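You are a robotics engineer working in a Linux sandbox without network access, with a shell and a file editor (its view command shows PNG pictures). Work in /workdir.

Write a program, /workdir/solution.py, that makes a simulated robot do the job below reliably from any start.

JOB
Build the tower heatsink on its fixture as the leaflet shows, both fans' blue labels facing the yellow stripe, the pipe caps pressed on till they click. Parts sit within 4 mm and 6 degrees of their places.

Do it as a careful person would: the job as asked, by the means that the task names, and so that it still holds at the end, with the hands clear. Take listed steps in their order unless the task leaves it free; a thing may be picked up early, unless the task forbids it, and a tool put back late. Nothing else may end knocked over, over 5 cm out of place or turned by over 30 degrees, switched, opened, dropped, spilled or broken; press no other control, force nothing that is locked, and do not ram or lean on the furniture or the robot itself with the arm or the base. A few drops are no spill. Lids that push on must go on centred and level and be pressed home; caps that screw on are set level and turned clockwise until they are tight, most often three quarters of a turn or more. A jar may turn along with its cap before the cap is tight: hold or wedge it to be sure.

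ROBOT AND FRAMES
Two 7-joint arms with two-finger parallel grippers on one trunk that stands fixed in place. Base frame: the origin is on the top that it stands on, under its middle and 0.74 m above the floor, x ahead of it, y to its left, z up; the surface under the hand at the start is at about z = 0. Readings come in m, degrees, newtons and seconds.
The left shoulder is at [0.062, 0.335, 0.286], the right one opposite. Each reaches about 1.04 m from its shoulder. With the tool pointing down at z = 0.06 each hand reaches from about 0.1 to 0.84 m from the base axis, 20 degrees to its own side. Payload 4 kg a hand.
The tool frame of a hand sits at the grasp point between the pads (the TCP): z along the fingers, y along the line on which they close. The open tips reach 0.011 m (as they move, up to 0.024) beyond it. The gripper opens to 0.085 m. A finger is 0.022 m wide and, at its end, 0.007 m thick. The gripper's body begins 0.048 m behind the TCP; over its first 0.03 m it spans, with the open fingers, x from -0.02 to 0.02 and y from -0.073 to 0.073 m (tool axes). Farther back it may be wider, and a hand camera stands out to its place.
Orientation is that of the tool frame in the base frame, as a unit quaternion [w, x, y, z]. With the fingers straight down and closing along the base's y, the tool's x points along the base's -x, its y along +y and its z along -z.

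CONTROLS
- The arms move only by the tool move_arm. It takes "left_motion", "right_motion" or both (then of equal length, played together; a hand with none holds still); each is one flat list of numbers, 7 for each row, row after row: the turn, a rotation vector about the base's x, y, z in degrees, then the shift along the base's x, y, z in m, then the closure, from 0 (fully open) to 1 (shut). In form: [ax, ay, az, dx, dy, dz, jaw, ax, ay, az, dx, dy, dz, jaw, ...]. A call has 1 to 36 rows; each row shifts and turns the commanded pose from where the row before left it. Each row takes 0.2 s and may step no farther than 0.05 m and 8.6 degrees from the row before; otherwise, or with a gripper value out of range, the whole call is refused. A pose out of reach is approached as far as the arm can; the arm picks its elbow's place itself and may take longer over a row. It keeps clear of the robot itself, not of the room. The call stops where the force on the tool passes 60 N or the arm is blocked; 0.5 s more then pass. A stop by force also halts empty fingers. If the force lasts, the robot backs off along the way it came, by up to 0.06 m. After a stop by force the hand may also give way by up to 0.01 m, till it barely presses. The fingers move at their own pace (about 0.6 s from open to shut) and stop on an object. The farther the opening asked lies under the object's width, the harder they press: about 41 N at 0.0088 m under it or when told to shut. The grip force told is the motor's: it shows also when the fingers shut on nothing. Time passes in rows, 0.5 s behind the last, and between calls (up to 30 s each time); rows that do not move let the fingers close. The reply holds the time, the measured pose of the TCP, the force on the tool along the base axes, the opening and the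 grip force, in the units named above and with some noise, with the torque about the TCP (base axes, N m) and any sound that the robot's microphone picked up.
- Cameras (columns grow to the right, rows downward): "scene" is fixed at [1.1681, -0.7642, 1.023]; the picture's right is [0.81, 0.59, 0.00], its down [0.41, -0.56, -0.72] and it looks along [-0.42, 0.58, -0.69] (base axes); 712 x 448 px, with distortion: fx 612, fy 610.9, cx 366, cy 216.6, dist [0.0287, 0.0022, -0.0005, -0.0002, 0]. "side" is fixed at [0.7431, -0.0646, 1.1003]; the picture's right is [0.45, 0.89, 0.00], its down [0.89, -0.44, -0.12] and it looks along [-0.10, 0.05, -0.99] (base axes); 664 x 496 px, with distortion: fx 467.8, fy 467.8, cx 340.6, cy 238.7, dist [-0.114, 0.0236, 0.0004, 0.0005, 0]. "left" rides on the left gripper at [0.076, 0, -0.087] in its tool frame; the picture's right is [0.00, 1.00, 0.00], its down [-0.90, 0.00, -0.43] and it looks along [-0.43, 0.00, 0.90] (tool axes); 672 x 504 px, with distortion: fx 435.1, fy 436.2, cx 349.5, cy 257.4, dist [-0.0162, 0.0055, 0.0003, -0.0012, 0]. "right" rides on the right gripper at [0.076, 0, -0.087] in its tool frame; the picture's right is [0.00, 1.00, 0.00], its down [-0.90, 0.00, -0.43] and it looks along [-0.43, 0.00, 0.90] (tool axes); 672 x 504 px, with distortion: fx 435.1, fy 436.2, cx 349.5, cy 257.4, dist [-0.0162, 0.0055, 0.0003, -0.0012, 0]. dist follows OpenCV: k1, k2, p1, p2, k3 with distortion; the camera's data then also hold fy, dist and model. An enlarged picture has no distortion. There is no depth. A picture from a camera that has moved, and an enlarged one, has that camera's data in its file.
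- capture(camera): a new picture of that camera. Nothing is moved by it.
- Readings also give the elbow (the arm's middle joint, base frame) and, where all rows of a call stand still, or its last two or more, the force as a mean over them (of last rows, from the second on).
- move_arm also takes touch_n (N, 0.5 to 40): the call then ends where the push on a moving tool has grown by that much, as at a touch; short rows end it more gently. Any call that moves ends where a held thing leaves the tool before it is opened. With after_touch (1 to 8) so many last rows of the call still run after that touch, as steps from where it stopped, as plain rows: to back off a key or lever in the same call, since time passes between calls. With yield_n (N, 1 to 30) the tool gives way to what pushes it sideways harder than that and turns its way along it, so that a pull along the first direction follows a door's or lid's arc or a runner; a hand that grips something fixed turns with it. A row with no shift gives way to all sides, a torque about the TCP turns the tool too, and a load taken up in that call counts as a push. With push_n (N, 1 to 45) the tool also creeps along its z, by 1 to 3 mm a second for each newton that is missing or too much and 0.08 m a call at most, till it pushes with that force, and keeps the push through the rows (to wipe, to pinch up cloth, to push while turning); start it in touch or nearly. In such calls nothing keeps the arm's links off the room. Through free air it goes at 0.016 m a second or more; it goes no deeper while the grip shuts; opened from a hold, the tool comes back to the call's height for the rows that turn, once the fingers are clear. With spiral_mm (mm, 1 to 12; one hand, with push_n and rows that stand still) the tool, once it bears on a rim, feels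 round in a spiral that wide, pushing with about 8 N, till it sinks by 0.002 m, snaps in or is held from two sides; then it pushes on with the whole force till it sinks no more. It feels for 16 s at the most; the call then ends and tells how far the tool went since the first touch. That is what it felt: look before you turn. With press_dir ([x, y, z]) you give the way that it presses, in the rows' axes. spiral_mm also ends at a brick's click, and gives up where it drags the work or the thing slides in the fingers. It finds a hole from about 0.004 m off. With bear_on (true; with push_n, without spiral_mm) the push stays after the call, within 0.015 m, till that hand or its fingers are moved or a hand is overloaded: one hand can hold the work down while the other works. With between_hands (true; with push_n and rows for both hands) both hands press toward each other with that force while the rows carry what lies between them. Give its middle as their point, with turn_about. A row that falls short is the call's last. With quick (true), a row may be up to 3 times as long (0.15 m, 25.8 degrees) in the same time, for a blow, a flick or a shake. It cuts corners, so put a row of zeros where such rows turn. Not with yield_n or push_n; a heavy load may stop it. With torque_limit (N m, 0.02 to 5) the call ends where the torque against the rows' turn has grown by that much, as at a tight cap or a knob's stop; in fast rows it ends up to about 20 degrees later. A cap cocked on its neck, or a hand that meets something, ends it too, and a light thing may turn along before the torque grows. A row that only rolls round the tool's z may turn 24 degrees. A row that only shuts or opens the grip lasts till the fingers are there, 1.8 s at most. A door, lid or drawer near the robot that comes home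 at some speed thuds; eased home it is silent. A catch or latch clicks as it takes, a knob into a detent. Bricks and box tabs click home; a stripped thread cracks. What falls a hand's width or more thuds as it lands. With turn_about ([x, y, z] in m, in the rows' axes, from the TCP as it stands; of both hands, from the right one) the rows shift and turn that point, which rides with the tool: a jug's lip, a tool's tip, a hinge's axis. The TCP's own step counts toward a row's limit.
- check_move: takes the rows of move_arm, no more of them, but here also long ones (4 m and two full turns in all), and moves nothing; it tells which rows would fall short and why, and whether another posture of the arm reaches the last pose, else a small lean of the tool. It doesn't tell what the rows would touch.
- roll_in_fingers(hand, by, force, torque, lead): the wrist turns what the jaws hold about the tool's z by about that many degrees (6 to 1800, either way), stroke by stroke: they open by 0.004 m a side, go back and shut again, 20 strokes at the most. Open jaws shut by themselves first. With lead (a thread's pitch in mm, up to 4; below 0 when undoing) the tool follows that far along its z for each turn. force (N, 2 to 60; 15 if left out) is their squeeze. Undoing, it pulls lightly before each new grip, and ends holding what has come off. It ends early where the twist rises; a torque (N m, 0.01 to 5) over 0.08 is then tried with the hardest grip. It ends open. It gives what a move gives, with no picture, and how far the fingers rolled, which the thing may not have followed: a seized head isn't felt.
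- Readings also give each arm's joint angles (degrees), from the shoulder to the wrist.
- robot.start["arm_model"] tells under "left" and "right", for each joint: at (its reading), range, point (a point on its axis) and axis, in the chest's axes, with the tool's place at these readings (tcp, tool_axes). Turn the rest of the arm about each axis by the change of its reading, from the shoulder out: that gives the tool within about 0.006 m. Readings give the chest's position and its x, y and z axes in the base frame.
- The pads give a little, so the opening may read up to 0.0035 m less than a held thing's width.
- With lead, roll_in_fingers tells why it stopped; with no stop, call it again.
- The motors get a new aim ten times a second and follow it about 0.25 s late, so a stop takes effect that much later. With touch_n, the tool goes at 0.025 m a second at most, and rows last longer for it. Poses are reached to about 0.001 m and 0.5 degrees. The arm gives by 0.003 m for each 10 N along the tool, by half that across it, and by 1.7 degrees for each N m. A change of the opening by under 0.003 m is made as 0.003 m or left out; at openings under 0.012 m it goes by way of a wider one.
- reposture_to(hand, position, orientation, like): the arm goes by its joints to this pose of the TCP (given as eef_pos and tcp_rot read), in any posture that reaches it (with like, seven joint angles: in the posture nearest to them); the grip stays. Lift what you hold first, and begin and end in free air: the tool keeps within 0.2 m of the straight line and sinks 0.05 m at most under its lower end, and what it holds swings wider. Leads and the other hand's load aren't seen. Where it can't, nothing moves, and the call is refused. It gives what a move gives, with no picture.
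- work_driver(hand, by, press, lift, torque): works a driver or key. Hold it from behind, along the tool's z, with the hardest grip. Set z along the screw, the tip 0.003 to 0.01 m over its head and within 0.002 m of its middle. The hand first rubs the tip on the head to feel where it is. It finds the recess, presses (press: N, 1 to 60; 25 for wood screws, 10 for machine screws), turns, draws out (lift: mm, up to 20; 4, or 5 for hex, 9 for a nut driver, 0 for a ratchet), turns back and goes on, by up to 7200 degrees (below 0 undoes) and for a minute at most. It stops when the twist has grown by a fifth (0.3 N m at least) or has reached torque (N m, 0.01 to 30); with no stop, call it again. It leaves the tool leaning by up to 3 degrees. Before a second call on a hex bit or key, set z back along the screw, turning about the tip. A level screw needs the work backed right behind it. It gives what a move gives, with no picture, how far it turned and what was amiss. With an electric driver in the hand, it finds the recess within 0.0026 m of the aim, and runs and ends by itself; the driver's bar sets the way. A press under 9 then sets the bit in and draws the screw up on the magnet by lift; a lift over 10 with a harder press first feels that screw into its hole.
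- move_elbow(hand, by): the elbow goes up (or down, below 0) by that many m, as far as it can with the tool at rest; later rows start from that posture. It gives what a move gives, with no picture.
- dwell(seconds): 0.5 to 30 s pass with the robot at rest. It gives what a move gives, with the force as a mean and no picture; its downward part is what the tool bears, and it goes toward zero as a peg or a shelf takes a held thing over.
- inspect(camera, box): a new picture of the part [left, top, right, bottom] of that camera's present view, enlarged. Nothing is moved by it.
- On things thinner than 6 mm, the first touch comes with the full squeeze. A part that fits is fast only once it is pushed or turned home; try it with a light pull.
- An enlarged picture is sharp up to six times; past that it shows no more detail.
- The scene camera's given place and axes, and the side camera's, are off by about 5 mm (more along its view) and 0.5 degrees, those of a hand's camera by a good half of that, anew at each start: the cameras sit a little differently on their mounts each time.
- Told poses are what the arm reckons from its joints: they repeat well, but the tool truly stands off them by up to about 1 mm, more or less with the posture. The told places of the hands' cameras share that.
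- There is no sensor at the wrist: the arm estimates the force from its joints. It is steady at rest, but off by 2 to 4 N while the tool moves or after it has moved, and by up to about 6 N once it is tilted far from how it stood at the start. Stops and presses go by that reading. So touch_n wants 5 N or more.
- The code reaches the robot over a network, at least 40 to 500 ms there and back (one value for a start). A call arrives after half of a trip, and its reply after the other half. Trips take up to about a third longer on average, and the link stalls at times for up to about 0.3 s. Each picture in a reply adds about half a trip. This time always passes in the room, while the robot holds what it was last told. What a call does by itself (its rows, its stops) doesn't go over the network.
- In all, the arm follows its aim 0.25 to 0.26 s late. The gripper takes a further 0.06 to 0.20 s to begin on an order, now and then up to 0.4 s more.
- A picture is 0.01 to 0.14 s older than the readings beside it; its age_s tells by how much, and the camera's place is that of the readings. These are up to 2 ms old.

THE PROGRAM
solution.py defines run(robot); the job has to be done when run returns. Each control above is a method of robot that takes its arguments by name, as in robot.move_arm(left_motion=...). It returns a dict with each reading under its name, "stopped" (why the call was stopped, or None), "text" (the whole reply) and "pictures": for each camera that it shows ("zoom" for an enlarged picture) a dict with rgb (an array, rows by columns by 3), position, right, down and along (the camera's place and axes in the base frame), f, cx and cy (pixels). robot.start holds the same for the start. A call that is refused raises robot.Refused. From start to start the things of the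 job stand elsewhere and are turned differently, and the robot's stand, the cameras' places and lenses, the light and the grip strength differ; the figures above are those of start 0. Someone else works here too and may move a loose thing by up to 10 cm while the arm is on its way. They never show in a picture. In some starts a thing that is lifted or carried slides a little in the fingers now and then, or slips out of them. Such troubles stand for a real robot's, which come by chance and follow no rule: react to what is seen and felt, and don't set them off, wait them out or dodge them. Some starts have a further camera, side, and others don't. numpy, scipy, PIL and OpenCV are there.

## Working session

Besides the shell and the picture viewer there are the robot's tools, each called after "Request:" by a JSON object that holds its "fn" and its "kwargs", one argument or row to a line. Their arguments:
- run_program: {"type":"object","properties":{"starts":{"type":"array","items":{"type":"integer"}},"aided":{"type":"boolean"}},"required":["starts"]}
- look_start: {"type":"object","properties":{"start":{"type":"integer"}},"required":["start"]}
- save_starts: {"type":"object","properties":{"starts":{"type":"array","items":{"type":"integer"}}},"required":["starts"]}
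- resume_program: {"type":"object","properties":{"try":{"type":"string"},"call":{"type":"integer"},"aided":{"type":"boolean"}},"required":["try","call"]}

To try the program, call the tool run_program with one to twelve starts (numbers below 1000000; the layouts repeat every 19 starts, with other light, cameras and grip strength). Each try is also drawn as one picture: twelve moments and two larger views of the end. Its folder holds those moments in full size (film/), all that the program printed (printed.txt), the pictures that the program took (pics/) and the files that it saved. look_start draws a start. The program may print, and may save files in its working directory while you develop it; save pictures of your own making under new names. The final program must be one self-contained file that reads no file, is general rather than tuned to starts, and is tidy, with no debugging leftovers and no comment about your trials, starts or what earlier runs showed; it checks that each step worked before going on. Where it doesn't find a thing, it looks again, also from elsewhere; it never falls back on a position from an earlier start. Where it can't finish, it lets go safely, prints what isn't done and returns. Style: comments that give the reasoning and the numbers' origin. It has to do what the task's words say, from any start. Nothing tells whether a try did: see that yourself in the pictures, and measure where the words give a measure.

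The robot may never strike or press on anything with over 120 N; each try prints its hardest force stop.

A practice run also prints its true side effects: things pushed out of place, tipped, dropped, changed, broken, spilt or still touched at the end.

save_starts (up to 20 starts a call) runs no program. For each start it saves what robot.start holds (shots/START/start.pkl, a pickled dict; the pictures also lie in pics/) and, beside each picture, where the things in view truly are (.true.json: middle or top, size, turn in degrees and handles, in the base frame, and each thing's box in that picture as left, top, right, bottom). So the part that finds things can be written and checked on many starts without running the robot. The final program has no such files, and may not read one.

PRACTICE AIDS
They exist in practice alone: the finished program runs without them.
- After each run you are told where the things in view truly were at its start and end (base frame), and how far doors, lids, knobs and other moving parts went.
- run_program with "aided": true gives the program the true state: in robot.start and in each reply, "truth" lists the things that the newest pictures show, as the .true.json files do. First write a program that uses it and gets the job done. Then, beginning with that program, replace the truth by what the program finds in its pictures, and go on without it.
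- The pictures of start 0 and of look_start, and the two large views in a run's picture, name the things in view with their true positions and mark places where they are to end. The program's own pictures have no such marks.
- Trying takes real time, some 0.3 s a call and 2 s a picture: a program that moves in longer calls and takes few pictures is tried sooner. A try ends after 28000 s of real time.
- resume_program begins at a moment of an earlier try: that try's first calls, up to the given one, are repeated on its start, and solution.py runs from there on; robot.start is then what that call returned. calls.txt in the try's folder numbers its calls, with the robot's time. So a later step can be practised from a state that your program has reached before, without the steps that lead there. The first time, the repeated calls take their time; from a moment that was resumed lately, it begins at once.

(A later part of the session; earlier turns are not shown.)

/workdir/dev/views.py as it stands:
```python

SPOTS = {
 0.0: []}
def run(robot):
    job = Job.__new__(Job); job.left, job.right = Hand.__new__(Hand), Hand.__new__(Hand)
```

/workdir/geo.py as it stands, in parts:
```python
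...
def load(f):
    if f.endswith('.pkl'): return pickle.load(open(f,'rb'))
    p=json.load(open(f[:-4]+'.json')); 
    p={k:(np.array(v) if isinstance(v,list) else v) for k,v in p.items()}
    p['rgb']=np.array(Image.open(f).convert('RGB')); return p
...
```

```bash
cd /workdir; cat dev/p3_fixture.py dev/p4_parts.py
```

```text
# ------------------------------------------------------------------ the fixture

FIXTURE_TOP = 0.018
FIXTURE = fixed_outline(sides(69.3, 79.3) + [segment([57.3, -75, 0], [57.3, 75, 0])] * 2)
STRIPE = segment([63, -70, 0], [63, 70, 0], 10)[0]
SOCKETS = np.array([[x * 25.3, y * 31.5, 6.0] for x in (-1, 1) for y in (-1, 1)]) * MM


def find_fixture(view):
    """The fixture's pose to a few mm: the middle of its top, x toward the yellow stripe."""
    for guess in scan(view, FIXTURE, FIXTURE_TOP, np.arange(0, 180, 2), 0.2)[:5]:
        for T in (guess, guess @ flat_pose([0, 0, 0], 180)):
            r, g, b = np.median(view.colour(view.project(apply(T, STRIPE))), 0)
            if b < 0.7 * min(r, g) and r > 0.8 * g:
                return Fit([view], FIXTURE, T, [5, 5, 0, 0, 0, 3], reaches=(4.0, 2.0)).pose
    return None


def find_sockets(view, guess):
    """The dark hex sockets of the four locator screws, as pixels; None unless all four are clear."""
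    radius = 0.85 * MM / view.pixel_size(guess[:3, 3])
    grey = view.rgb.mean(-1)
    darkness = ndimage.gaussian_filter(ndimage.grey_closing(grey, size=int(3 * radius) | 1) - grey, radius / 2)
    poses = variations(guess, guess, x=(9, 0.5), y=(9, 0.5), z=(6, 3), rz=(2, 0.5))
    points = SOCKETS @ poses[:, :3, :3].transpose(0, 2, 1) + poses[:, None, :3, 3]
    pixels = view.project(points)
    found = ndimage.map_coordinates(darkness, [pixels[..., 1], pixels[..., 0]], order=1)
    best = np.argmax(np.log(found + 1).sum(1))
    if found[best].min() < 8 or not view.sees(points[best]).all():
        return None
    centres = []
    for centre in pixels[best]:
        for _ in range(4):
            near = np.round(centre) + np.mgrid[-12:13, -12:13].reshape(2, -1).T
            level, away = view.colour(near).mean(-1), np.linalg.norm(near - centre, axis=1) / radius
            dark, light = level[away < 1.7].min(), np.median(level[(away > 1.7) & (away < 2.3)])
            weight = np.maximum(0.3 * dark + 0.7 * light - level, 0) * (away < 1.7) + 1e-9
            centre = weight @ near / weight.sum()
        centres.append(centre)
    return np.array(centres)


def calibrate(sightings, guess):
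    """Where the camera truly sits on the hand, from the sockets as seen in several postures.
    Gives that correction, the fixture's pose as this arm reckons it, and the misfit in mm."""
    def unknowns(v):
        return pose(v[:3] * MM, turn(v[3:6])), guess @ flat_pose(v[6:9] * MM, v[9])

    def misfit(v):
        mount, fixture = unknowns(v)
        points, errors = apply(fixture, SOCKETS), []
        for view, pixels in sightings:
            view.pose = view.tool @ CAMERA @ mount
            errors.append((view.project(points) - pixels) * view.pixel_size(points)[:, None] / MM)
        return np.ravel(errors)

    # Sockets are seen to 0.15 mm; the mount is good to 3 mm and 0.4 degrees, the height to 1 mm.
    spread = np.array([3, 3, 3, 0.4, 0.4, 0.4, 20, 20, 1, 5])
    v = optimize.least_squares(lambda v: np.concatenate([misfit(v) / 0.15, v / spread]), np.zeros(10), loss="soft_l1", f_scale=2).x
    return (*unknowns(v), np.sqrt(np.mean(misfit(v) ** 2)))


# ------------------------------------------------------------------ the parts
# A part's frame has its origin in the middle of its top, y along its row of holes and z up; a
# fan's x points out of its label.  The sizes (mm) were measured on the parts.

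HOLES = (33, 11, -11, -33)
MAT = 0.006             # the top of the two mats that the parts are laid out on
RAILS = 0.014           # the top of the two rails that hold the thin bracket off its mat


def holes(radius=4.4):
    return [ring([0, y, 0], radius) for y in HOLES]


def pipe_tip(eye):
    return [ring([0, 0, 0], 1.05, 16)] + (flanks(eye, (-7, 4), (-0.5, 1.5), 0.8) or [arc(eye, -7, 4, -1, 32)])


def standing_pipe(eye):
    """Its foot is left out, being sunk in the rack or the base."""
    return joined(pipe_tip(eye) + flanks(eye, (-90, 4), (-8, 4), 5))


def whole_pipe(eye):
    return joined(pipe_tip(eye) + flanks(eye, (-149, 4), (-8, 4), 5) + [arc(eye, -151, 3.9, 1, 40)])


CAP_TOP = list(zip(*(np.split(v, 4) for v in ring([0, 0, 0], 6.55, 40))))        # its side mirrors the ground


def whole_cap(eye):
    return joined(CAP_TOP + [arc(eye, -21, 7.7, 1, 32)])


def on_face(side, y, z, radius, count):
    """A circle on one of a fan's two faces."""
    points, tangents = (v[:, [2, 0, 1]] for v in ring([y, z, side * 12.5], radius, count))
    return points, tangents


FAN_TOP = ([segment([s * 12.5, -33, 0], [s * 12.5, 33, 0]) for s in (-1, 1)]
           + [segment([-11, s * 39.8, -4.3], [11, s * 39.8, -4.3], 1.5) for s in (-1, 1)])


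def fan_outline(eye):
    if abs(eye[0]) < 0.03:
        return joined(FAN_TOP)
    side = np.sign(eye[0])
    return joined(FAN_TOP + [segment([side * 12.5, s * 40, -8], [side * 12.5, s * 40, -68]) for s in (-1, 1)]
                  + [on_face(side, 0, -40, 15, 32)] + [on_face(side, s * 34.6, -5.4, 2.2, 8) for s in (-1, 1)])


def is_blue(colour):
    r, g, b = np.moveaxis(colour, -1, 0)
    return (b > 1.6 * r) & (b > 1.25 * g)


def shows_label(view, fan):
    """Whether the face on the fan's +x side is the one with the label.  That is blue all over,
    while the hub on the other face has only a blue ring."""
    spots = np.concatenate([on_face(1, 0, -40, radius, 12)[0] for radius in (2, 4, 6, 8, 10)])
    return is_blue(view.colour(view.project(apply(fan, spots)))).mean() > 0.8


def copper(colours):
    """0 to 1: how much redder than blue a colour is.  All else on the bench is grey, green or blue."""
    r, g, b = np.moveaxis(colours, -1, 0)
    return np.clip(4 * np.minimum(r - b, 2 * (r - 0.8 * g)) / (r + b + 20), 0, 1)


class Grip:
    """A way to hold a part.  width: the part between the pads; spare: further opening to get round
    it; depth: fingertips below its top; offset: fingertips from its middle toward the hand's own
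    end (all mm); lean: of the hand toward that end (degrees)."""

    def __init__(self, width, spare, depth, offset=0, lean=0):
        self.width, self.opening, self.depth, self.offset = (v * MM for v in (width, width + spare, depth, offset))
        self.lean = lean

    def tool(self, yaw):
        """The tool's pose in the part's frame."""
        R = attitude(yaw, self.lean)
        tips = turn(Z * yaw) @ X * self.offset - Z * self.depth
        return pose(tips - R[:, 2] * tip_reach(self.width), R)


class Kind:
    """A sort of part.
    rim, bores: its edges; the pipes hide the bores once it is built in;
    outline, in_hand: outlines to use instead while it stands loose and while it is held;
    half: half its size in x and y; height: from its foot to its top (mm);
    seat: its top above the fixture's top once it is built in (the lowest one of its sort; mm);
    sure: the least support and weakest line at which a fit counts as this part;
    shade: a test of its top's colour against the picture's middle grey."""

    def __init__(self, name, half, height, seat, grips, sure, rim=(), bores=(), outline=None, in_hand=None, shade=None):
        self.name, self.grips, self.sure, self.shade = name, grips, sure, shade
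        self.outline = outline or fixed_outline([*rim, *bores])
        self.held_outline = in_hand or self.outline
        self.built_outline = fixed_outline(rim) if rim else outline
        self.half, self.height, self.seat = np.array(half) * MM, height * MM, seat * MM
        self.round = half[0] < 10

    def looks_right(self, view, T):
        spots = np.array([[x, y, 0] for x in (-0.6, 0.6) for y in (-0.55, 0, 0.55)]) * [*self.half, 0]
        spots[:, 0] = np.clip(spots[:, 0], -0.01, 0.01)
        top = np.median(view.colour(view.project(apply(T, spots))), 0)
        if self is CAP:         # a light disc with darker ground round it
            around = view.colour(view.project(apply(T, ring([0, 0, 0], 10.5)[0]))).mean(1)
            return top.mean() > 1.08 * np.percentile(around, 60)
        return self.shade is None or self.shade(top, view.grey)

    def matches(self, fit):
        return fit.support >= self.sure[0] and fit.weakest >= self.sure[1]


# The pipes stand up to 128 mm above a part's seat, but the palm is only 71 mm behind the fingertips.
# So the low parts are held near one end with the hand leaning outward, which lets it take them all
# the way down.  The depths keep the pads' lower corners off what lies beneath.  Further grips are
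# for when a neighbour is in a finger's way.
BASE = Kind("base block", (19, 42), 24, 24, [Grip(38, 16, 15), Grip(38, 8, 10, 22), Grip(38, 8, 10, -22)], (0.7, 0.3),
            sides(19, 42), holes(4.1), shade=lambda top, grey: top[0] > 1.1 * top[2] or top.min() > 1.2 * grey)
PIPE = Kind("heat pipe", (4, 4), 152, 156, [Grip(8, 20, 36)], (0.6, 0.3), outline=standing_pipe, in_hand=whole_pipe)
BRACKET = Kind("spring bracket", (19, 64), 3, 27, [Grip(38, 14, 3, 44, 38)], (0.6, 0.2),
               sides(19, 64, corner=10) + [ring([0, y, 11], 4.7) for y in (-58, 58)], holes())
CRADLE = Kind("fan cradle", (52, 52), 27, 54, [Grip(44, 10, 2.5, 21, 35)], (0.62, 0.0),
              sides(22, 52)[:2] + sides(22, 52, corner=3)[2:]
              + [segment([s * 52, -44, 2], [s * 52, 44, 2], 4) for s in (-1, 1)], holes(),
              shade=lambda top, grey: top.mean() < 1.15 * grey and not is_blue(top))
FIN = Kind("fin pack", (22, 52), 14, 70, [Grip(44, 10, 7.5, 36, 22)], (0.7, 0.3), sides(22, 52), holes(4.3),
           shade=lambda top, grey: top.mean() > 0.95 * grey and not is_blue(top))
FAN = Kind("fan", (12.5, 40), 80, 124, [Grip(80, 5, 25)], (0.55, 0.0), FAN_TOP, outline=fan_outline,
           shade=lambda top, grey: top.mean() < 1.4 * grey and not is_blue(top))
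COVER = Kind("top cover", (52, 52), 18, 138, [Grip(36, 16, 6)], (0.7, 0.3), sides(18, 50, corner=8), holes(),
             shade=lambda top, grey: is_blue(top))
CAP = Kind("pipe cap", (8, 8), 21, 159, [Grip(15.6, 14, 14)], (0.6, 0.3), CAP_TOP, in_hand=whole_cap)


# ------------------------------------------------------------------ finding parts that stand as laid out

def pipe_candidates(view):
    """Places where a copper streak rises from the bench as a standing pipe would."""
    points, _, seen = view.plan(MAT, 2 * MM)
    redness = ndimage.gaussian_filter(copper(view.rgb), 1.5)
    score = np.zeros(seen.shape)
    heights = np.arange(0.036, 0.152, 0.008)
    for z in heights:
        pixels = view.project(points + z * Z)
        score += ndimage.map_coordinates(redness, [pixels[..., 1], pixels[..., 0]], order=1) / len(heights)
    peaks = np.argwhere((score == ndimage.maximum_filter(score, 15)) & (score > 0.5))
    return [pose(points[cell] + PIPE.height * Z) for cell in sorted(map(tuple, peaks), key=lambda c: -score[c])]


def fit_standing(kind, view, guess, span, outline=None):
    """Fits a part within `span` mm of the guess, at about its height and slant."""
    outline, frame = outline or kind.outline, pose(guess[:3, 3])
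    if kind.round:          # their edges are small and close together, so the search has to be fine
        near = best_of([view], outline, variations(guess, frame, x=(span, 0.4), y=(span, 0.4)), 0.3 * MM)
        return Fit([view], outline, near, [3, 3, 0, 0, 0, 0], reaches=(0.7, 0.5))
    near = best_of([view], outline, variations(guess, frame, x=(span, 1), y=(span, 1), rz=(span / 2, 1)))
    return Fit([view], outline, near, [3, 3, 1.5, 0.3, 0.3, 3])


def find_standing(kind, view):
    """Likely poses of upright parts of this kind in a picture from high above, best first."""
    if kind is PIPE:
        guesses = pipe_candidates(view)
    else:
        z = kind.height + (RAILS if kind is BRACKET else MAT)
        guesses = scan(view, kind.outline, z, [0] if kind.round else np.arange(0, 180, 3), 0.25)
    guesses = [T for T in guesses[:60] if kind.looks_right(view, T)]
    fits = [fit_standing(kind, view, T, 4) for T in guesses[:12]]
    found = []
    for fit in sorted(fits, key=lambda fit: -fit.support - 0.3 * fit.weakest):
        apart = all(np.linalg.norm(fit.pose[:2, 3] - T[:2, 3]) > 1.8 * kind.half[0] for T in found)
        if apart and fit.support > 0.65 * kind.sure[0]:
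            found.append(fit.pose)
            log("survey", kind.name, six(fit.pose), quality(fit))  # dev
    return found


# ------------------------------------------------------------------ finding parts that have fallen

def fit_askew(kind, views, guess):
    """Fits a part that has come to rest near the guess at another height or on a slant.
    It takes pictures from two sides, for one alone tells little of either."""
    frame = pose(guess[:3, 3])
    if kind.round:
        near = best_of(views, kind.outline, variations(guess, frame, x=(12, 0.8), y=(12, 0.8), z=(24, 2)), 0.6 * MM)
        return Fit(views, kind.outline, near, [3, 3, 5, 0, 0, 0], reaches=(1.2, 0.7, 0.5))
    fits = []
    for roll, pitch in ((0, 0), (0, -16), (0, 16), (-10, 0), (10, 0)):
        start = guess @ pose(rotation=turn([roll, pitch, 0]))
        near = best_of(views, kind.outline, variations(start, frame, x=(12, 2), y=(12, 2), z=(21, 3)), 1.6 * MM)
        near = best_of(views, kind.outline, variations(near, near, rx=(6, 2), ry=(9, 3), rz=(4, 2), z=(3, 3)), 1.2 * MM)
        fits.append(Fit(views, kind.outline, near, [5, 5, 5, 8, 8, 5], reaches=(3.0, 2.0, 1.0, 0.5)))
        if fits[-1].support > 0.9:
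            break
    return max(fits, key=lambda fit: fit.support)
```

```bash
cd /workdir; cat dev/p5_hand.py
```

```text
# ------------------------------------------------------------------ moving a hand

CROSSING = 0.195        # the tallest things, the tower's pipes, end at 0.174 m; all crosses above this


class Trouble(Exception):
    """Something did not work; the text tells what."""


class Setback(Trouble):
    """A trouble after which the step can be begun again."""


class Load:
    """A part in the fingers.  held: its pose in the tool's frame; origin: where it was taken from;
    hang: how far it can reach below the TCP."""

    def __init__(self, kind, grip, held, origin):
        self.kind, self.grip, self.held, self.origin = kind, grip, held, origin
        self.hang = max(np.linalg.norm(apply(held, [0, 0, -kind.height])), 0.03)


class Hand:
    def __init__(self, robot, name):
        self.robot, self.name = robot, name
        self.side = 1 if name == "left" else -1
        self.inward = 180 - 90 * self.side          # the yaw with the camera toward the bench's middle
        self.middle = 180 - 25 * self.side          # the wrist's mid-range when reaching to the fixture
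        self.mount = np.eye(4)
        self.opening = OPEN
        self.load = None
        self.clicks = 0
        self.reply = robot.start
        self.aim = self.pose                        # where the rows sent so far should have put the tool

    def reading(self, name):
        return np.array(self.reply[f"{self.name}_{name}"], float)

    @property
    def pose(self):
        return pose(self.reading("eef_pos"), Rotation.from_quat(np.roll(self.reading("tcp_rot"), -1)).as_matrix())

    @property
    def width(self):
        return float(self.reading("gripper_width"))

    def offset(self, target):
        """Distance (m) and angle (degrees) from the measured pose to a target."""
        gap = inverse(self.pose) @ target
        return np.linalg.norm(gap[:3, 3]), np.linalg.norm(turn_vector(gap[:3, :3]))

    def _rows(self, start, end, step):
        first, last = to_angles(start[:3, :3], self.middle), to_angles(end[:3, :3], self.middle)
        shift, swing = end[:3, 3] - start[:3, 3], last - first
        count = max(np.linalg.norm(shift) / (step or 0.028), (np.linalg.norm(swing[:2]) + abs(swing[2])) / 5)
        shares = np.linspace(0, 1, max(1, int(np.ceil(count))) + 1)
        if step is None:        # eased at both ends; the fastest row is 1.5 times the mean one
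            shares = shares ** 2 * (3 - 2 * shares)
        turns = [from_angles(first + swing * share) for share in shares]
        return [[*turn_vector(turns[k + 1] @ turns[k].T), *shift * (shares[k + 1] - shares[k])]
                for k in range(len(shares) - 1)]

    def move(self, *targets, opening=None, step=None, rest=1, **options):
        """Goes straight through the targets, in even rows of `step` if that is given.
        Tells whether it got through without a stop."""
        if opening is not None:
            self.opening = min(opening, OPEN)
        distance, angle = self.offset(self.aim)
        if distance > 2 * MM or angle > 1:
            self.aim = self.pose
        rows = []
        for target in targets:
            rows += self._rows(self.aim, target, step)
            self.aim = target
        rows += [[0] * 6] * rest
        for first in range(0, len(rows), 36):
            motion = [float(v) for row in rows[first:first + 36] for v in (*row, 1 - self.opening / OPEN)]
            self.reply = self.robot.move_arm(**{f"{self.name}_motion": motion}, **options)
            log_move(self, options)  # dev
            sounds = self.reply["text"].partition("heard:")[2].partition("\n")[0]
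            self.clicks += "snap" in sounds or "click" in sounds
            if self.reply["stopped"]:
                self.aim = self.pose
                break
        if self.load and (self.width < self.load.grip.width - 4 * MM or "left the tool" in str(self.reply["stopped"])):
            name, self.load = self.load.kind.name, None
            raise Setback(f"the {name} slipped out of the fingers")
        return not self.reply["stopped"]

    def go(self, *targets, **options):
        """A move through free air, which has to arrive."""
        through = self.move(*targets, **options)
        if through and self.offset(targets[-1])[0] > 0.005:       # as after a press, which leaves the aim too low
            through = self.move(targets[-1], rest=3)
        if not through or self.offset(targets[-1])[0] > 0.01:
            raise Setback(f"the {self.name} arm was held up ({self.reply['stopped'] or 'out of reach'})")

    def nudge(self, shift, **options):
        """Adds a shift to whatever was asked last, also under load."""
        self.aim = self.pose
        return self.move(shifted(self.aim, shift), **options)

    def settle(self, target):
        """Goes to the target and makes up what a long move has left over.  The joints stick and slip
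        by about 0.6 mm, so nothing finer is asked for, and only part of the gap is sent at a time."""
        self.go(target, rest=2)
        for _ in range(3):
            gap = target[:3, 3] - self.pose[:3, 3]
            if np.abs(gap[:2]).max() < 0.7 * MM and abs(gap[2]) < 1.2 * MM:
                break
            self.aim = shifted(target, -0.6 * gap)
            self.go(target)

    def travel(self, target, wary=False, **options):
        """Up, across above everything, and down to the target; if wary, feeling its way down."""
        level = CROSSING + (self.load.hang if self.load else 0.03)
        here, over = self.pose, shifted(target, Z * max(0, level - target[2, 3]))
        way = [shifted(here, Z * max(0, level - here[2, 3])), over]
        self.go(*way, *[target] * (not wary), rest=2, **options)
        if wary and self.feel(target, 5 * MM, 10, rest=2):
            raise Setback(f"the {self.name} hand met something on its way down")

    def feel(self, target, step, force=7, rest=0, **options):
        """Goes to the target in rows of `step` until it feels a touch; tells whether it felt one."""
        return not self.move(target, step=step, rest=rest, touch_n=force, **options)

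    def lower(self, depth, step, force=7):
        return self.feel(shifted(self.aim, -Z * depth), step, force)

    def rise(self, height, **options):
        self.go(shifted(self.pose, Z * height), **options)

    def set_opening(self, opening):
        self.move(opening=opening, rest=4)

    def park(self):
        """Aside and out of the other arm's way, elbow up and wrist in the middle of its range."""
        self.rise(max(0.0, 0.35 - self.pose[2, 3]))
        self.reply = self.robot.reposture_to(
            hand=self.name, position=[0.45, 0.34 * self.side, 0.35], like=[0, 20, 0, 95, 0, 65, 0],
            orientation=[float(v) for v in np.roll(Rotation.from_matrix(attitude(180)).as_quat(), 1)])
        self.aim = self.pose

    def look(self, point=None, radius=0.0):
        """A picture of this hand's camera; with a point, enlarged to `radius` round it."""
        picture = None
        if point is not None:
            lens = self.robot.start["pictures"][self.name]
            local = apply(inverse(self.pose @ CAMERA @ self.mount), point)
            size = np.array(lens["rgb"].shape[1::-1])
            half = size / size[1] * radius * lens["f"] / local[2]
            if np.all(2 * half < size):
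                centre = np.clip(local[:2] / local[2] * lens["f"] + [lens["cx"], lens["cy"]], half, size - half)
                box = [int(v) for v in (*(centre - half), *(centre + half))]
                picture = self.robot.inspect(camera=self.name, box=box)["pictures"]["zoom"]
        if picture is None:
            picture = self.robot.capture(camera=self.name)["pictures"][self.name]
        log_picture(self, picture)  # dev
        return View(picture, self.pose[:3, 3], self.mount, self.width)

    def look_from(self, point, rotation, distance, radius=1.0, aside=0.0):
        """Travels to where the camera, in this attitude, looks at the point from that far."""
        camera = pose(rotation=rotation) @ CAMERA
        self.travel(pose(point + aside - camera[:3, 2] * distance - camera[:3, 3], rotation))
        return self.look(point, radius)
```

```bash
cd /workdir; cat dev/p6_job.py; cat dev/debug.py dev/drops.py; cat build.py; cat /tmp/t1.py
```

```text
# ------------------------------------------------------------------ the job

# The leaflet's order, with each part's place (mm) beside and above the seat of its sort.  Pipes and
# caps go in from the far end, so that the right hand always has room on its own side.
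STEPS = ([(BASE, 0, 0, 0)] + [(PIPE, 0, y, 0) for y in HOLES] + [(BRACKET, 0, 0, 0), (CRADLE, 0, 0, 0)]
         + [(FIN, 0, 0, 14 * n) for n in range(5)] + [(FAN, -35, 0, 0), (FAN, 35, 0, 0), (COVER, 0, 0, 0)]
         + [(CAP, 0, y, 0) for y in HOLES])

FROM_ABOVE = attitude(180, 25)      # the camera looks straight down
HALF_TURN = flat_pose([0, 0, 0], 180)


class Job:
    def __init__(self, robot):
        self.left, self.right = Hand(robot, "left"), Hand(robot, "right")
        self.active = None
        self.tower = {}                         # the tower's foot on the fixture, as each arm reckons it
        self.known = defaultdict(list)          # for each kind, where loose ones were last seen
        self.vacated = defaultdict(list)        # for each kind, where ones stood that have been taken

    def use(self, hand):
        if self.active not in (None, hand):
            self.active.park()
        self.active = hand

    # -------------------------------------------------------------- getting ready

    def prepare(self):
        for hand in (self.left, self.right):
            hand.set_opening(OPEN)
            hand.park()
        self.use(self.left)
        fixture = self.find_fixture(self.left)
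        for hand in (self.left, self.right):
            self.use(hand)
            fixture = self.tower[hand] = self.calibrate(hand, fixture)

    def find_fixture(self, hand):
        for x, y in ((0.52, 0), (0.52, 0.2), (0.52, -0.15), (0.65, 0), (0.45, 0.08)):
            fixture = find_fixture(hand.look_from(np.array([x, y, 0]), FROM_ABOVE, 0.45))
            if fixture is not None:
                return fixture
        raise Trouble("the fixture was not found")

    def calibrate(self, hand, fixture):
        """The camera is up to 5 mm off its told place, more than any hole forgives.  Turning the
        hand over the fixture shows that error, and shifting it shows the camera's roll.
        Good pictures agree to about 0.1 mm; if they do not, all are taken again from a little aside."""
        results = []
        for aside in (0, 0.02, -0.02):
            sightings = []
            for spin, lean, shift in ((180, 0, 0), (90, 0, 0), (0, 0, 0.06), (0, 0, -0.06), (0, 36, 0), (0, 0, 0)):
                rotation = attitude(hand.inward + spin * hand.side, lean)
                view = hand.look_from(fixture[:3, 3], rotation, 0.3, 0.055, X * (shift + aside))
                pixels = find_sockets(view, fixture)
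                if pixels is not None:
                    sightings.append((view, pixels))
            if len(sightings) >= 5:
                results.append(calibrate(sightings, fixture))
                log("cal", hand.name, len(sightings), six(results[-1][0]), six(results[-1][1]), round(results[-1][2], 3))  # dev
                if results[-1][2] < 0.3:
                    break
        if results:
            hand.mount, fixture, misfit = min(results, key=lambda result: result[2])
            if misfit < 1:
                return fixture
        raise Trouble(f"the {hand.name} camera could not be calibrated on the fixture")

    # -------------------------------------------------------------- finding

    def clear_of_tower(self, view, part):
        """Whether the line of sight to a part passes the tower, whose own parts are not to be taken."""
        sight = view.at_height(view.project(part[:3, 3]), np.linspace(0, 0.18, 10)[:, None])
        return np.abs(apply(inverse(self.tower[self.left]), sight)[:, :2]).max(1).min() > 0.06

    def candidates(self, kind):
        """Places to try: those seen before, then what ever wider searches turn up."""
        home, other = (self.left, self.right) if kind in (FIN, FAN) else (self.right, self.left)
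        searches = [(home, 0, 0.29), (home, 0.08, 0.2), (home, -0.14, 0.2), (home, -0.06, 0.42),
                    (other, 0.06, 0.2), (other, -0.08, 0.36)]
        while self.known[kind]:
            yield self.known[kind].pop(0)
        for hand, ahead, aside in searches:
            self.use(hand)
            point = self.tower[hand][:3, 3] * [1, 1, 0] + [ahead, aside * hand.side, 0]
            view = hand.look_from(point, FROM_ABOVE, 0.45)
            self.known[kind] = [T for T in find_standing(kind, view) if self.clear_of_tower(view, T)]
            while self.known[kind]:
                yield self.known[kind].pop(0)

    def holds(self, kind, hand, part):
        """Ways to take a part, best first: its pose (named as the way needs it), a grip, and the
        tool's pose in the part's frame."""
        if kind is FAN:         # its label fixes its name, but the camera may be on either side
            ways = [(part, kind.grips[0], kind.grips[0].tool(yaw)) for yaw in (180, 0)]
            return ways[::-1] if abs(wrap(yaw_of(part))) > 110 else ways
        if kind.round:
            return [(flat_pose(part[:3, 3], spin * hand.side), kind.grips[0], kind.grips[0].tool(hand.inward))
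                    for spin in (0, 90, 45, -45)]
        if abs(wrap(yaw_of(part))) > 90:
            part = part @ HALF_TURN
        ends = (part, part @ HALF_TURN) if kind.grips[0].lean else (part,)
        return [(end, grip, grip.tool(hand.inward)) for end in ends for grip in kind.grips]

    def spot(self, kind, hand, part):
        """Looks closely where a part is thought to be.  Gives its pose, or None if it is not
        there at that height, and the picture."""
        view = hand.look(part[:3, 3] - Z * min(kind.height, 0.06) / 2, kind.half[1] + 0.028)
        fit = fit_standing(kind, view, part, 8)
        log("close", kind.name, six(fit.pose), quality(fit), view, kind, fit)  # dev
        return fit.pose if kind.matches(fit) and kind.looks_right(view, fit.pose) else None, view

    def study(self, kind, hand, seen):
        """Measures a part from two sides, whatever its height and slant; None if there is none."""
        views = [hand.look_from(seen[:3, 3], turn(X * swing) @ FROM_ABOVE, 0.33, kind.half[1] + 0.035)
                 for swing in (-16, 16)]
        fit = fit_askew(kind, views, seen)
        log("askew", kind.name, six(fit.pose), quality(fit), views[0], kind, fit)  # dev
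        return fit.pose if kind.matches(fit) and kind.looks_right(views[0], fit.pose) else None

    def label_side(self, hand, fan):
        """A fan's pose with x pointing out of its label."""
        for named in sorted((fan, fan @ HALF_TURN), key=lambda T: abs(yaw_of(T))):
            middle = apply(named, [0.0125, 0, -0.04])
            if shows_label(hand.look_from(middle, named[:3, :3] @ attitude(180, -15), 0.28, 0.06), named):
                return named
        raise Setback("no label was seen on the fan")

    # -------------------------------------------------------------- taking

    def take(self, kind, hand, seen):
        """One try at a part that was seen; tells whether the hand now holds it."""
        part, grip, tool = self.holds(kind, hand, seen)[0]
        aside = X * 0.035 * kind.round      # else pipes hide each other, and a wrong height does not show
        hand.travel(shifted(part @ tool, Z * (grip.depth + 0.09) + aside), wary=True, opening=OPEN)
        part, view = self.spot(kind, hand, part)
        if part is not None:
            if kind is FAN and not (apply(inverse(part), view.eye)[0] > 0.03 and shows_label(view, part)):
                part = self.label_side(hand, part)
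            if self.grasp(kind, hand, part, 1.5 * MM):
                return True
        # It has been moved meanwhile, or it does not stand level on the mat.
        hand.move(shifted(hand.pose, Z * 0.03), opening=OPEN, rest=0)
        studied = self.study(kind, hand, seen)
        if studied is not None:
            if self.grasp(kind, hand, self.label_side(hand, studied) if kind is FAN else studied, 4 * MM):
                return True
        if part is not None or studied is not None:
            raise Setback(f"the {kind.name} was no longer where it had been seen")
        return False

    def grasp(self, kind, hand, seen, agree):
        """Takes a part unless a last look from just above finds it more than `agree` off."""
        for part, grip, tool in self.holds(kind, hand, seen):
            back = part[:3, 2] * (grip.depth + 0.015)
            above = shifted(part @ tool, back)
            if hand.offset(above)[0] > 0.11 or hand.offset(above)[1] > 20:
                hand.travel(shifted(above, Z * 0.06), wary=True, opening=grip.opening)
            if hand.feel(above, 5 * MM, 10, rest=2, opening=grip.opening):
                hand.rise(0.04)
                continue
            again, _ = self.spot(kind, hand, part)
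            if again is None or np.linalg.norm(again[:3, 3] - part[:3, 3]) > agree:
                return False
            hand.settle(shifted(again @ tool, back))
            if hand.feel(again @ tool, 3 * MM, 9) and hand.offset(again @ tool)[0] > max(1.5 * MM, 0.3 * grip.depth):
                log("touched at pick", six(hand.pose), six(again @ tool))  # dev
                hand.go(shifted(hand.pose, back), step=5 * MM)
                continue
            self.close_on(kind, hand, grip, again)
            return True
        raise Setback(f"there was no room for the fingers beside the {kind.name}")

    def close_on(self, kind, hand, grip, part):
        held = inverse(hand.pose) @ part
        held[1, 3] = 0              # the pads centre it
        hand.set_opening(0)
        if abs(hand.width - grip.width) > 4 * MM:
            hand.set_opening(grip.opening)
            raise Setback(f"the fingers did not close on the {kind.name}")
        hand.load = Load(kind, grip, held, part)
        hand.go(shifted(hand.aim, Z * 0.03), step=6 * MM, rest=0)       # out of the rack, clear of neighbours

    def pick(self, kind):
        """Takes a loose part with the hand on whose side it is; gives that hand."""
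        for seen in self.candidates(kind):
            hand = self.left if seen[1, 3] > self.tower[self.left][1, 3] else self.right
            self.use(hand)
            if self.take(kind, hand, seen):
                return hand
        raise Trouble(f"no loose {kind.name} was found")

    def measure_load(self, hand, felt=False):
        """Measures how the part, which is about upright, sits in the fingers; tells whether that worked.
        It can slide along the pads and turn between them.  With a round part one picture cannot tell a
        slide down from one sideways: it is taken to be down, unless its height has been `felt`."""
        load, kind = hand.load, hand.load.kind
        expected = hand.pose @ load.held
        view = hand.look(expected[:3, 3] - Z * min(kind.height, 0.04) / 2, 1 if kind is PIPE else kind.half[1] + 0.018)
        pads = pose(apply(view.tool, Z * 0.012), attitude(to_angles(view.tool[:3, :3], 0)[2]))
        if kind.round:
            slack = [3, 1, 0, 0.7, 2, 0] if felt else [0.3, 1, 3, 0.7, 2, 0]
            spans = dict(ry=(6, 0.2) if kind is PIPE else (15, 3), **{"x" if felt else "z": (10, 0.4)})
            reaches, blur = (1.5, 0.8, 0.5), 0.4 * MM
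        else:
            slack, spans = [2, 1, 2, 0.5, 2, 0.7], dict(x=(9, 1), z=(12, 1), ry=(12, 1))
            reaches, blur = (2.0, 1.0, 0.5), 0.7 * MM
        fit = Fit([view], kind.held_outline, view.tool @ load.held, slack, pads, reaches)
        if fit.support < 0.9 or fit.weakest < 0.7:
            guess = best_of([view], kind.held_outline, variations(fit.pose, pads, **spans), blur)
            wide = Fit([view], kind.held_outline, guess, slack, pads, reaches[1:])
            fit = wide if wide.support > fit.support + 0.03 else fit
        log("held", kind.name, six(inverse(pads) @ fit.pose @ inverse(view.tool @ load.held) @ pads), quality(fit), view, kind, fit)  # dev
        if kind.matches(fit):
            load.held = inverse(view.tool) @ fit.pose
        return kind.matches(fit)

    # -------------------------------------------------------------- putting in

    def seat(self, kind, hand, place):
        return self.tower[hand] @ pose(place + Z * kind.seat)

    def put(self, hand, place):
        """Lowers the held part to its seat by touch and lets go."""
        load, kind = hand.load, hand.load.kind
        seat, ahead = self.seat(kind, hand, place), self.tower[hand][:3, 0]
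        # How high above its seat a part first meets something: the locators, the base's top, the
        # top of the fins, and for all else the pipes' tips.
        entry = {BASE: 0.008, PIPE: 0.020, FAN: 0.080}.get(kind, PIPE.seat - place[2] - kind.seat + kind.height)
        outward = ahead * np.sign(place[0]) * 2.5 * MM          # keeps a fan clear of the fins
        hover = shifted(seat, Z * (entry + 0.008) + outward)
        plain = ahead * -0.042 * (kind is PIPE)                 # a pipe's end shows badly over its bore
        tolerance = {PIPE: 0.007, CAP: 0.007}.get(kind, 0.0035)

        def above_seat():
            return (hand.pose @ load.held)[2, 3] - seat[2, 3]

        hand.travel(shifted(hover, plain) @ inverse(load.held))
        hand.clicks, felt = 0, False
        for _ in range(4):
            if not self.measure_load(hand, felt):
                hand.go(shifted(hand.aim, Z * 0.02 - ahead * 0.03), rest=2)       # before another background
                if not self.measure_load(hand, felt):
                    raise Setback(f"the {kind.name} could not be made out in the fingers")
            hand.settle(hover @ inverse(load.held))
            if kind is FAN:
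                touched = hand.lower(above_seat() - 0.016, 4 * MM)
                if not touched:
                    hand.settle(shifted(seat, Z * 0.016 + outward * 0.1) @ inverse(load.held))
                    touched = hand.lower(0.008, 1.2 * MM)
            else:
                touched = hand.lower(min(0.02, above_seat() - 0.002), 1.2 * MM)
            log("entry", touched, round(above_seat() / MM, 1), hand.reading("force"))  # dev
            if not touched and above_seat() > 0.005:
                touched = hand.lower(above_seat() - 0.003, 3 * MM)
            if not touched:
                touched = hand.lower(above_seat() + 0.006, 0.6 * MM, 6)
            log("seat", touched, round(above_seat() / MM, 1), hand.reading("force"), six(inverse(seat) @ hand.pose @ load.held))  # dev
            if kind is PIPE and abs(above_seat() - entry) < 0.012:      # it stands on the base's top
                load.held = load.held @ pose(Z * (entry - above_seat()))
                if felt:
                    hand.move(push_n=8, spiral_mm=4, press_dir=[0, 0, -1], rest=3)
                    log("spiral", round(above_seat() / MM, 1))  # dev
                felt = True
            if above_seat() < tolerance:
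                hand.load = None
                hand.set_opening(load.grip.opening)
                self.vacated[kind].append(load.origin)
                return
            hand.rise(max(0.002, entry + 0.008 - above_seat()), step=4 * MM)
            hand.go(shifted(hand.aim, plain), rest=2)
        raise Setback(f"the {kind.name} would not go down to its seat")

    def press(self, hand, seat):
        """Presses a cap with the shut fingertips, harder step by step, until it clicks.  It takes up
        to 45 N, and the arm gives 0.3 mm for each newton."""
        above = pose(seat[:3, 3] + Z * (tip_reach(0) + 0.01), attitude(hand.inward))
        hand.rise(0.03)
        for _ in range(3):
            hand.go(shifted(above, Z * 0.015), opening=0, rest=4)
            hand.settle(above)
            hand.lower(0.016, 1 * MM)
            log("on cap", round((hand.pose[2, 3] - tip_reach(0) - seat[2, 3]) / MM, 1), hand.clicks)  # dev
            start, rest = hand.pose[:3, 3], hand.reading("force")
            for _ in range(12):
                push = hand.reading("force")[2] - rest[2]
                if push > (15 if hand.clicks else 50):
                    break
                drift = (hand.pose[:3, 3] - start) * [1, 1, 0]
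                hand.nudge(-Z * min(0.003, (54 - push) * 0.3 * MM) - drift, step=1.5 * MM, rest=2)
                log("press", round((hand.pose[2, 3] - tip_reach(0) - seat[2, 3]) / MM, 1), hand.reading("force"), drift / MM, hand.clicks)  # dev
            hand.nudge(Z * 0.025, step=3 * MM)
            if hand.clicks:
                return
        raise Trouble("a pipe cap did not click")

    def is_seated(self, kind, hand, place):
        """Looks whether a part sits in its place, from a second side if the first leaves doubt."""
        seat = self.seat(kind, hand, place)
        point, radius = seat[:3, 3], max(kind.half[1], 0.03) + 0.015
        hand.rise(max(0.245 - hand.pose[2, 3], 0.05))
        hand.go(shifted(hand.aim, X * 0.03 * (kind in (PIPE, BRACKET))), opening=OPEN, rest=3)
        for side in (None, 180, hand.inward):
            view = hand.look(point, radius) if side is None else hand.look_from(point, attitude(side, 10), 0.28, radius)
            if kind.round:
                fit = fit_standing(kind, view, seat, 4, kind.built_outline)
            else:
                guess = best_of([view], kind.built_outline, variations(seat, seat, x=(3, 0.75), y=(3, 0.75)))
                fit = Fit([view], kind.built_outline, guess, [2, 2, 1.5, 1, 1, 2])
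            off = inverse(seat) @ fit.pose
            log("seated", kind.name, six(off), quality(fit), view, kind, fit)  # dev
            if (fit.support > 0.55 and np.linalg.norm(off[:3, 3]) < 0.004
                    and np.linalg.norm(turn_vector(off[:3, :3])) < 6 and kind.looks_right(view, fit.pose)):
                if kind is BASE:        # its locators leave it some play, and all else goes by the base
                    shift = inverse(seat) @ Fit([view], kind.outline, seat, [2, 2, 0, 0, 0, 2]).pose
                    self.tower = {h: T @ shift for h, T in self.tower.items()}
                return True
        return False

    # -------------------------------------------------------------- letting go and going on

    def set_down(self, hand, place):
        """Stands the held part on the bench, by touch."""
        load = hand.load
        hand.travel(shifted(place, Z * 0.035) @ inverse(load.held), wary=True)
        hand.lower(0.05, 2 * MM, 6)
        hand.load = None
        hand.set_opening(load.grip.opening)

    def clear_away(self, hand):
        """After a trouble: a held part goes back where it came from, and the empty hand goes up."""
        if hand.load:
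            try:
                hand.rise(max(0.0, CROSSING + hand.load.hang - hand.pose[2, 3]), step=8 * MM)
                self.set_down(hand, hand.load.origin)
            except Setback as setback:
                print("While putting a part back,", setback)
                if hand.load:
                    hand.lower(0.3, 4 * MM)
                    hand.load = None
                    hand.set_opening(hand.width + 0.012)
        hand.move(shifted(hand.pose, Z * max(0.02, 0.25 - hand.pose[2, 3])), step=0.015)
        hand.set_opening(OPEN)

    def build(self, kind, place):
        """One step of the leaflet, begun again after a setback."""
        for _ in range(6):
            try:
                hand = self.pick(kind)
                self.put(hand, place)
            except Setback as setback:
                print("Setback:", setback)
                log("TROUBLE", setback, six(self.active.pose))  # dev
                hand = self.active
                over_tower = np.linalg.norm(hand.pose[:2, 3] - self.tower[hand][:2, 3]) < 0.12 and not hand.load
                self.clear_away(hand)
                self.known[kind] = []
                if not (over_tower and self.is_seated(kind, hand, place)):      # it may have slid home
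                    continue
            if kind is CAP:
                self.press(hand, self.seat(kind, hand, place))
            if not self.is_seated(kind, hand, place):
                raise Trouble(f"the {kind.name} is not seen in its place")
            return
        raise Trouble(f"the {kind.name} could not be put in")


def run(robot):
    job, done = Job(robot), 0
    try:
        job.prepare()
        for kind, *place in STEPS:
            log("----", kind.name, place, job.active.reply["time"], job)  # dev
            job.build(kind, np.array(place) * MM)
            done += 1
        print("The heatsink is built.")
    except (Trouble, robot.Refused) as trouble:
        log("FAILED", trouble)  # dev
        print(f"Not finished: {trouble}.  Not built in:", ", ".join(step[0].name for step in STEPS[done:]))
    if job.active:
        try:
            job.clear_away(job.active)
            job.active.park()
        except (Trouble, robot.Refused) as trouble:
            print("The hand could not be parked:", trouble)


import pickle
from PIL import Image, ImageDraw
np.set_printoptions(suppress=True, precision=2, linewidth=200)
_N = [0]; _S = []
def six(T): return np.round(np.concatenate([T[:3, 3] * 1e3, turn_vector(T[:3, :3])]), 1)
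def quality(f): return f"q {f.support:.2f}/{f.weakest:.2f}"
def log(*a):
    a = list(a)
    if a and isinstance(a[-1], Job):
        j = a.pop(); _S.append(dict(time=a[-1], mounts={h.name: h.mount.tolist() for h in j.tower}, tower={h.name: T.tolist() for h, T in j.tower.items()}, active=j.active.name,
            vacated={k.name: [T.tolist() for T in v] for k, v in j.vacated.items()}))
        pickle.dump(_S, open("state.pkl", "wb"))
    if a and isinstance(a[-1], Fit):
        fit, kind, view = a.pop(), a.pop(), a.pop()
        I = Image.fromarray((255 * (view.rgb / 255) ** 0.8).astype(np.uint8)); D = ImageDraw.Draw(I)
        P = apply(fit.pose, fit.outline(apply(inverse(fit.pose), view.eye))[0])
        for (u, v), s in zip(view.project(P), view.sees(P)): D.rectangle([u - .5, v - .5, u + .5, v + .5], fill=(255, 0, 0) if s else (255, 255, 0))
        I.save(f"o{_N[0]:03d}_{a[0]}.jpg", quality=88); a.append(f"#{_N[0]}")
    with open("log.txt", "a") as f: print(*a, file=f)
def log_move(h, options):
    r = h.reply
    extra = [l[:260] for l in r["text"].split("\n") if not l.startswith(("left_", "right_", "time", "chest", "left joints", "right joints"))]
    with open("log.txt", "a") as f:
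        print("      mv", h.name[0], r["time"], h.reading("eef_pos") * 1e3, "d", np.round((h.pose[:3, 3] - h.aim[:3, 3]) * 1e3, 1), "F", h.reading("force"), "w", round(h.width * 1e3, 1),
              "q", np.round(h.reading("joint angles")).astype(int), options or "", extra or "", file=f)
def log_picture(h, p):
    _N[0] += 1
    pickle.dump(dict(p, tcp=h.pose[:3, 3], mount=h.mount, width=h.width), open(f"v{_N[0]:03d}.pkl", "wb"))

def drop(job, hand, place, share):
    load, kind = hand.load, hand.load.kind
    target = shifted(job.seat(kind, hand, place), Z * 0.1) @ inverse(load.held)
    level = CROSSING + load.hang
    here = hand.pose
    a, b = shifted(here, Z * (level - here[2, 3])), shifted(target, Z * (level - target[2, 3]))
    rows = hand._rows(here, a, None) + hand._rows(a, b, None)
    k = int(share * len(rows))
    rows = rows[:k + 4][:36]
    jaw = 1 - min(OPEN, load.grip.width + 0.012) / OPEN
    motion = [float(v) for i, row in enumerate(rows) for v in (*row, 1.0 if i < k else jaw)]
    hand.reply = hand.robot.move_arm(**{f"{hand.name}_motion": motion})
    hand.load = None; hand.aim = hand.pose
    log("DROP", kind.name, round(share, 2), "from", six(load.origin)[:3], "at", six(hand.pose)[:3], hand.reply["text"].partition("heard:")[2][:20])
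    hand.move(shifted(hand.pose, Z * 0.05), opening=OPEN, rest=8)
def truth(job, hand):
    r = hand.robot.capture(camera=hand.name)
    return r.get("truth", [])
def run(robot):
    job = Job(robot); job.prepare()
    rng = np.random.default_rng(int(abs(robot.start["left_eef_pos"][0]) * 1e4))
    for kinds in ((PIPE, PIPE, CAP, CAP, CAP, CAP, BRACKET, COVER), (FAN, FAN, FIN, FIN)):
        for kind in kinds:
            try:
                hand = job.pick(kind)
                drop(job, hand, np.zeros(3), rng.uniform(0.05, 0.85))
            except Trouble as t:
                log("TROUBLE", t); job.clear_away(job.active)
        hand = job.active
        for ahead, aside in ((0, 0.29), (0.05, 0.1)):
            point = job.tower[hand][:3, 3] * [1, 1, 0] + [ahead, aside * hand.side, 0]
            hand.look_from(point, FROM_ABOVE, 0.45)
            log("SURVEY", _N[0], [(t["name"], t["centre"], t["yaw"], t["tilt"]) for t in truth(job, hand)])
    job.active.park()
import glob,sys,re
src=''.join(open(f).read() for f in sorted(glob.glob('/workdir/dev/p[0-9]_*.py')))
if 'final' in sys.argv: src=''.join(l for l in src.splitlines(True) if not l.rstrip().endswith('# dev'))
else: src+=open('/workdir/dev/debug.py').read()+''.join(open(f).read() for f in sys.argv[1:])
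compile(src,'solution.py','exec'); open('/workdir/solution.py','w').write(src); print(len(src.splitlines()),'lines')
import pickle,sys,time,glob,os
exec(''.join(open(f).read() for f in sorted(glob.glob('/workdir/dev/p[1-4]_*.py'))))
from PIL import Image, ImageDraw
np.set_printoptions(suppress=True,precision=2,linewidth=160)
def V(f,mount=np.eye(4),w=OPEN):
    p=pickle.load(open(f,'rb'))
    if 'tcp' in p: return View(p,p['tcp'],p['mount'],p['width'])
    v=View(p,np.zeros(3),np.eye(4),w); return View(p,p['position']-v.eye,mount,w)
def draw(view,items,out=None,k=2,gamma=0.8):
    I=Image.fromarray((255*(view.rgb/255)**gamma).astype(np.uint8)).resize((int(view.size[0]*k),int(view.size[1]*k)),Image.BICUBIC); D=ImageDraw.Draw(I)
    for ol,T in items:
        P=apply(T,ol(apply(inverse(T),view.eye))[0]); uv=(view.project(P)+.5)*k-.5
        for (u,v),s in zip(uv,view.sees(P)): D.ellipse([u-1,v-1,u+1,v+1],fill=(255,0,0) if s else (255,255,0))
    if out: I.save(out)
    return I
def sheet(ims,cols,out):
    w=max(i.size[0] for i in ims); h=max(i.size[1] for i in ims); S=Image.new('RGB',(w*cols,h*((len(ims)+cols-1)//cols)))
    for n,i in enumerate(ims): S.paste(i,(n%cols*w,n//cols*h))
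    S.save(out)
def P6(T): return np.concatenate([T[:3,3]*1e3,turn_vector(T[:3,:3])])
STARTS=[16,1,3,8,12,15]
LOG=[]
def log(*a): LOG.append(a)
six=lambda T: np.round(P6(T),1)
quality=lambda f: f"{f.support:.2f}/{f.weakest:.2f}"
```

```bash
cd /workdir; rm dev/views.py; grep -h "^survey" runs/015_start*/log.txt | awk '{n=$2" "$3; q=$NF; split(q,a,"/"); print n, a[1]}' | sort | awk '{k=$1" "$2; s[k]=s[k]" "$3} END{for(k in s) print k":"s[k]}'; grep -h "^cal" runs/016_start*/log.txt runs/015_start16/log.txt; cat runs/016_start6/calls.txt | tail -4; python3 - <<'E'
import pickle
s=pickle.load(open('/workdir/shots/0/start.pkl','rb')) if __import__('os').path.exists('/workdir/shots/0/start.pkl') else None
if s:
    for j in s['arm_model']['right']['joints'] if 'joints' in s['arm_model']['right'] else s['arm_model']['right']: print(j)
E
```

```text
spring bracket: 0.39 0.39 0.40 0.40 0.40 0.41 0.41 0.41 0.41 0.42 0.42 0.42 0.43 0.43 0.43 0.44 0.45 0.45 0.50 0.51 0.51 0.51 0.51 0.52 0.52 0.53 0.53 0.53 0.54 0.54 0.54 0.55 0.55 0.56 0.56 0.56 0.56 0.57 0.57 0.60 0.60 0.88 0.88 0.89 0.89 0.90 0.91 0.91 0.92 0.93 0.93 0.93 0.93 0.95
heat pipe: 0.49 0.51 0.52 0.63 0.77 0.81 0.84 0.90 0.90 0.91 0.91 0.93 0.93 0.94 0.94 0.94 0.94 0.95 0.95 0.95 0.95 0.95 0.96 0.98 0.98 0.98 0.99 1.00 1.00 1.00 1.00 1.00 1.00 1.00 1.00 1.00 1.00 1.00 1.00 1.00 1.00 1.00 1.00
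fan [614.1: 0.38
fan [485.3: 0.99
fan cradle: 0.41 0.89 0.90 0.93 0.94 0.95 0.98 0.99
fan [620.7: 0.74
fan [500.5: 1.00
fan [485.5: 0.93
fan [570.1: 0.73
fan [572.5: 0.74
fan [570.3: 0.65
fin pack: 0.82 0.84 0.84 0.84 0.85 0.87 0.88 0.88 0.88 0.89 0.90 0.90 0.93 0.94 0.95 0.96 0.96 0.96 0.98 0.98 0.99 0.99 0.99 0.99 0.99 0.99 1.00 1.00 1.00 1.00 1.00 1.00 1.00 1.00
fan [562.9: 0.38
base block: 0.49 0.51 0.53 0.54 0.56 0.56 0.56 0.57 0.58 0.58 0.59 0.61 0.62 0.64 0.64 0.64 0.66 0.67 0.84 0.90 0.91 0.95 1.00 1.00
fan [585.4: 0.69
pipe cap: 0.40 0.40 0.40 0.40 0.40 0.40 0.40 0.40 0.40 0.40 0.40 0.40 0.40 0.40 0.40 0.40 0.40 0.40 0.42 0.42 0.43 0.43 0.43 0.43 0.43 0.45 0.45 0.45 0.45 0.45 0.45 0.45 0.45 0.45 0.45 0.45 0.45 0.45 0.45 0.45 0.45 0.45 0.45 0.45 0.45 0.45 0.45 0.45 0.45 0.47 0.47 0.47 0.47 0.47 0.47 0.47 0.47 0.47 0.47 0.47 0.47 0.47 0.47 0.48 0.48 0.48 0.48 0.48 0.50 0.50 0.52 0.52 0.53 0.53 0.53 0.55 0.55 0.55 0.55 0.57 0.57 0.57 0.60 0.60 0.60 0.60 0.60 0.62 0.62 0.62 0.62 0.62 0.65 0.65 0.65 0.65 0.68 0.68 0.68 0.70 0.72 0.72 0.72 0.75 0.75 0.77 0.80 0.80 0.82 0.82 0.82 0.82 0.85 0.85 0.90 0.95 1.00 1.00 1.00 1.00 1.00 1.00 1.00 1.00 1.00 1.00 1.00 1.00 1.00
fan [535.7: 0.95
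fan [570.8: 0.77
fan [487.3: 0.95
top cover: 1.00 1.00 1.00 1.00 1.00 1.00
fan [494.: 0.40
fan [485.1: 0.98
fan [610.7: 0.42
cal left 6 [ 0.4  1.9 -0.9  0.   0.1  0.2] [500.2 -49.8  18.    0.    0.    0. ] 0.053
cal right 6 [ 2.5 -2.  -0.4  0.2  0.1  0.2] [500.2 -50.2  18.    0.    0.   -0.1] 0.087
cal left 6 [-2.1 -0.3  5.5  0.1  0.  -0.1] [500.2 -49.7  18.1   0.    0.    0.2] 0.062
cal right 6 [-0.  -0.4  2.   0.2  0.2  0.3] [500.  -49.8  17.8   0.    0.   -0.1] 0.123
cal left 6 [ 3.2 -2.2 -3.3 -0.   0.3 -0.2] [499.8   0.1  18.5   0.    0.   -0. ] 0.06
cal right 6 [-1.1 -3.7  5.2  0.1  0.4  0.1] [500.1   0.8  18.4   0.    0.    0.1] 0.513
cal right 6 [-0.4 -4.4  5.4 -0.1  0.2  0.1] [500.1   0.8  18.4   0.    0.    0. ] 0.451
cal right 6 [-3.2 -3.7  5.1  0.   0.8  0.2] [500.2   0.9  18.8   0.    0.    0. ] 0.542
cal left 6 [ 1.2 -0.  -1.2  0.2 -0.3  0.3] [550.2   0.6  18.4   0.    0.   -0. ] 0.055
cal right 6 [ 4.5  1.4  0.6 -0.2 -0.  -0.1] [550.1   0.   18.3   0.    0.    0. ] 0.07
cal left 6 [ 0.  -0.1  5.1  0.1 -0.2  0. ] [499.8 -49.9  17.7   0.    0.    0. ] 0.074
cal right 6 [ 0.8  0.2  3.4  0.1 -0.1  0.2] [499.7 -49.9  18.    0.    0.    0. ] 0.077
234 532.2 s capture
235 532.3 s capture
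236 533.3 s move_arm
237 536.2 s reposture_to
at
range
point
axis
slides
tcp
tool_axes
```

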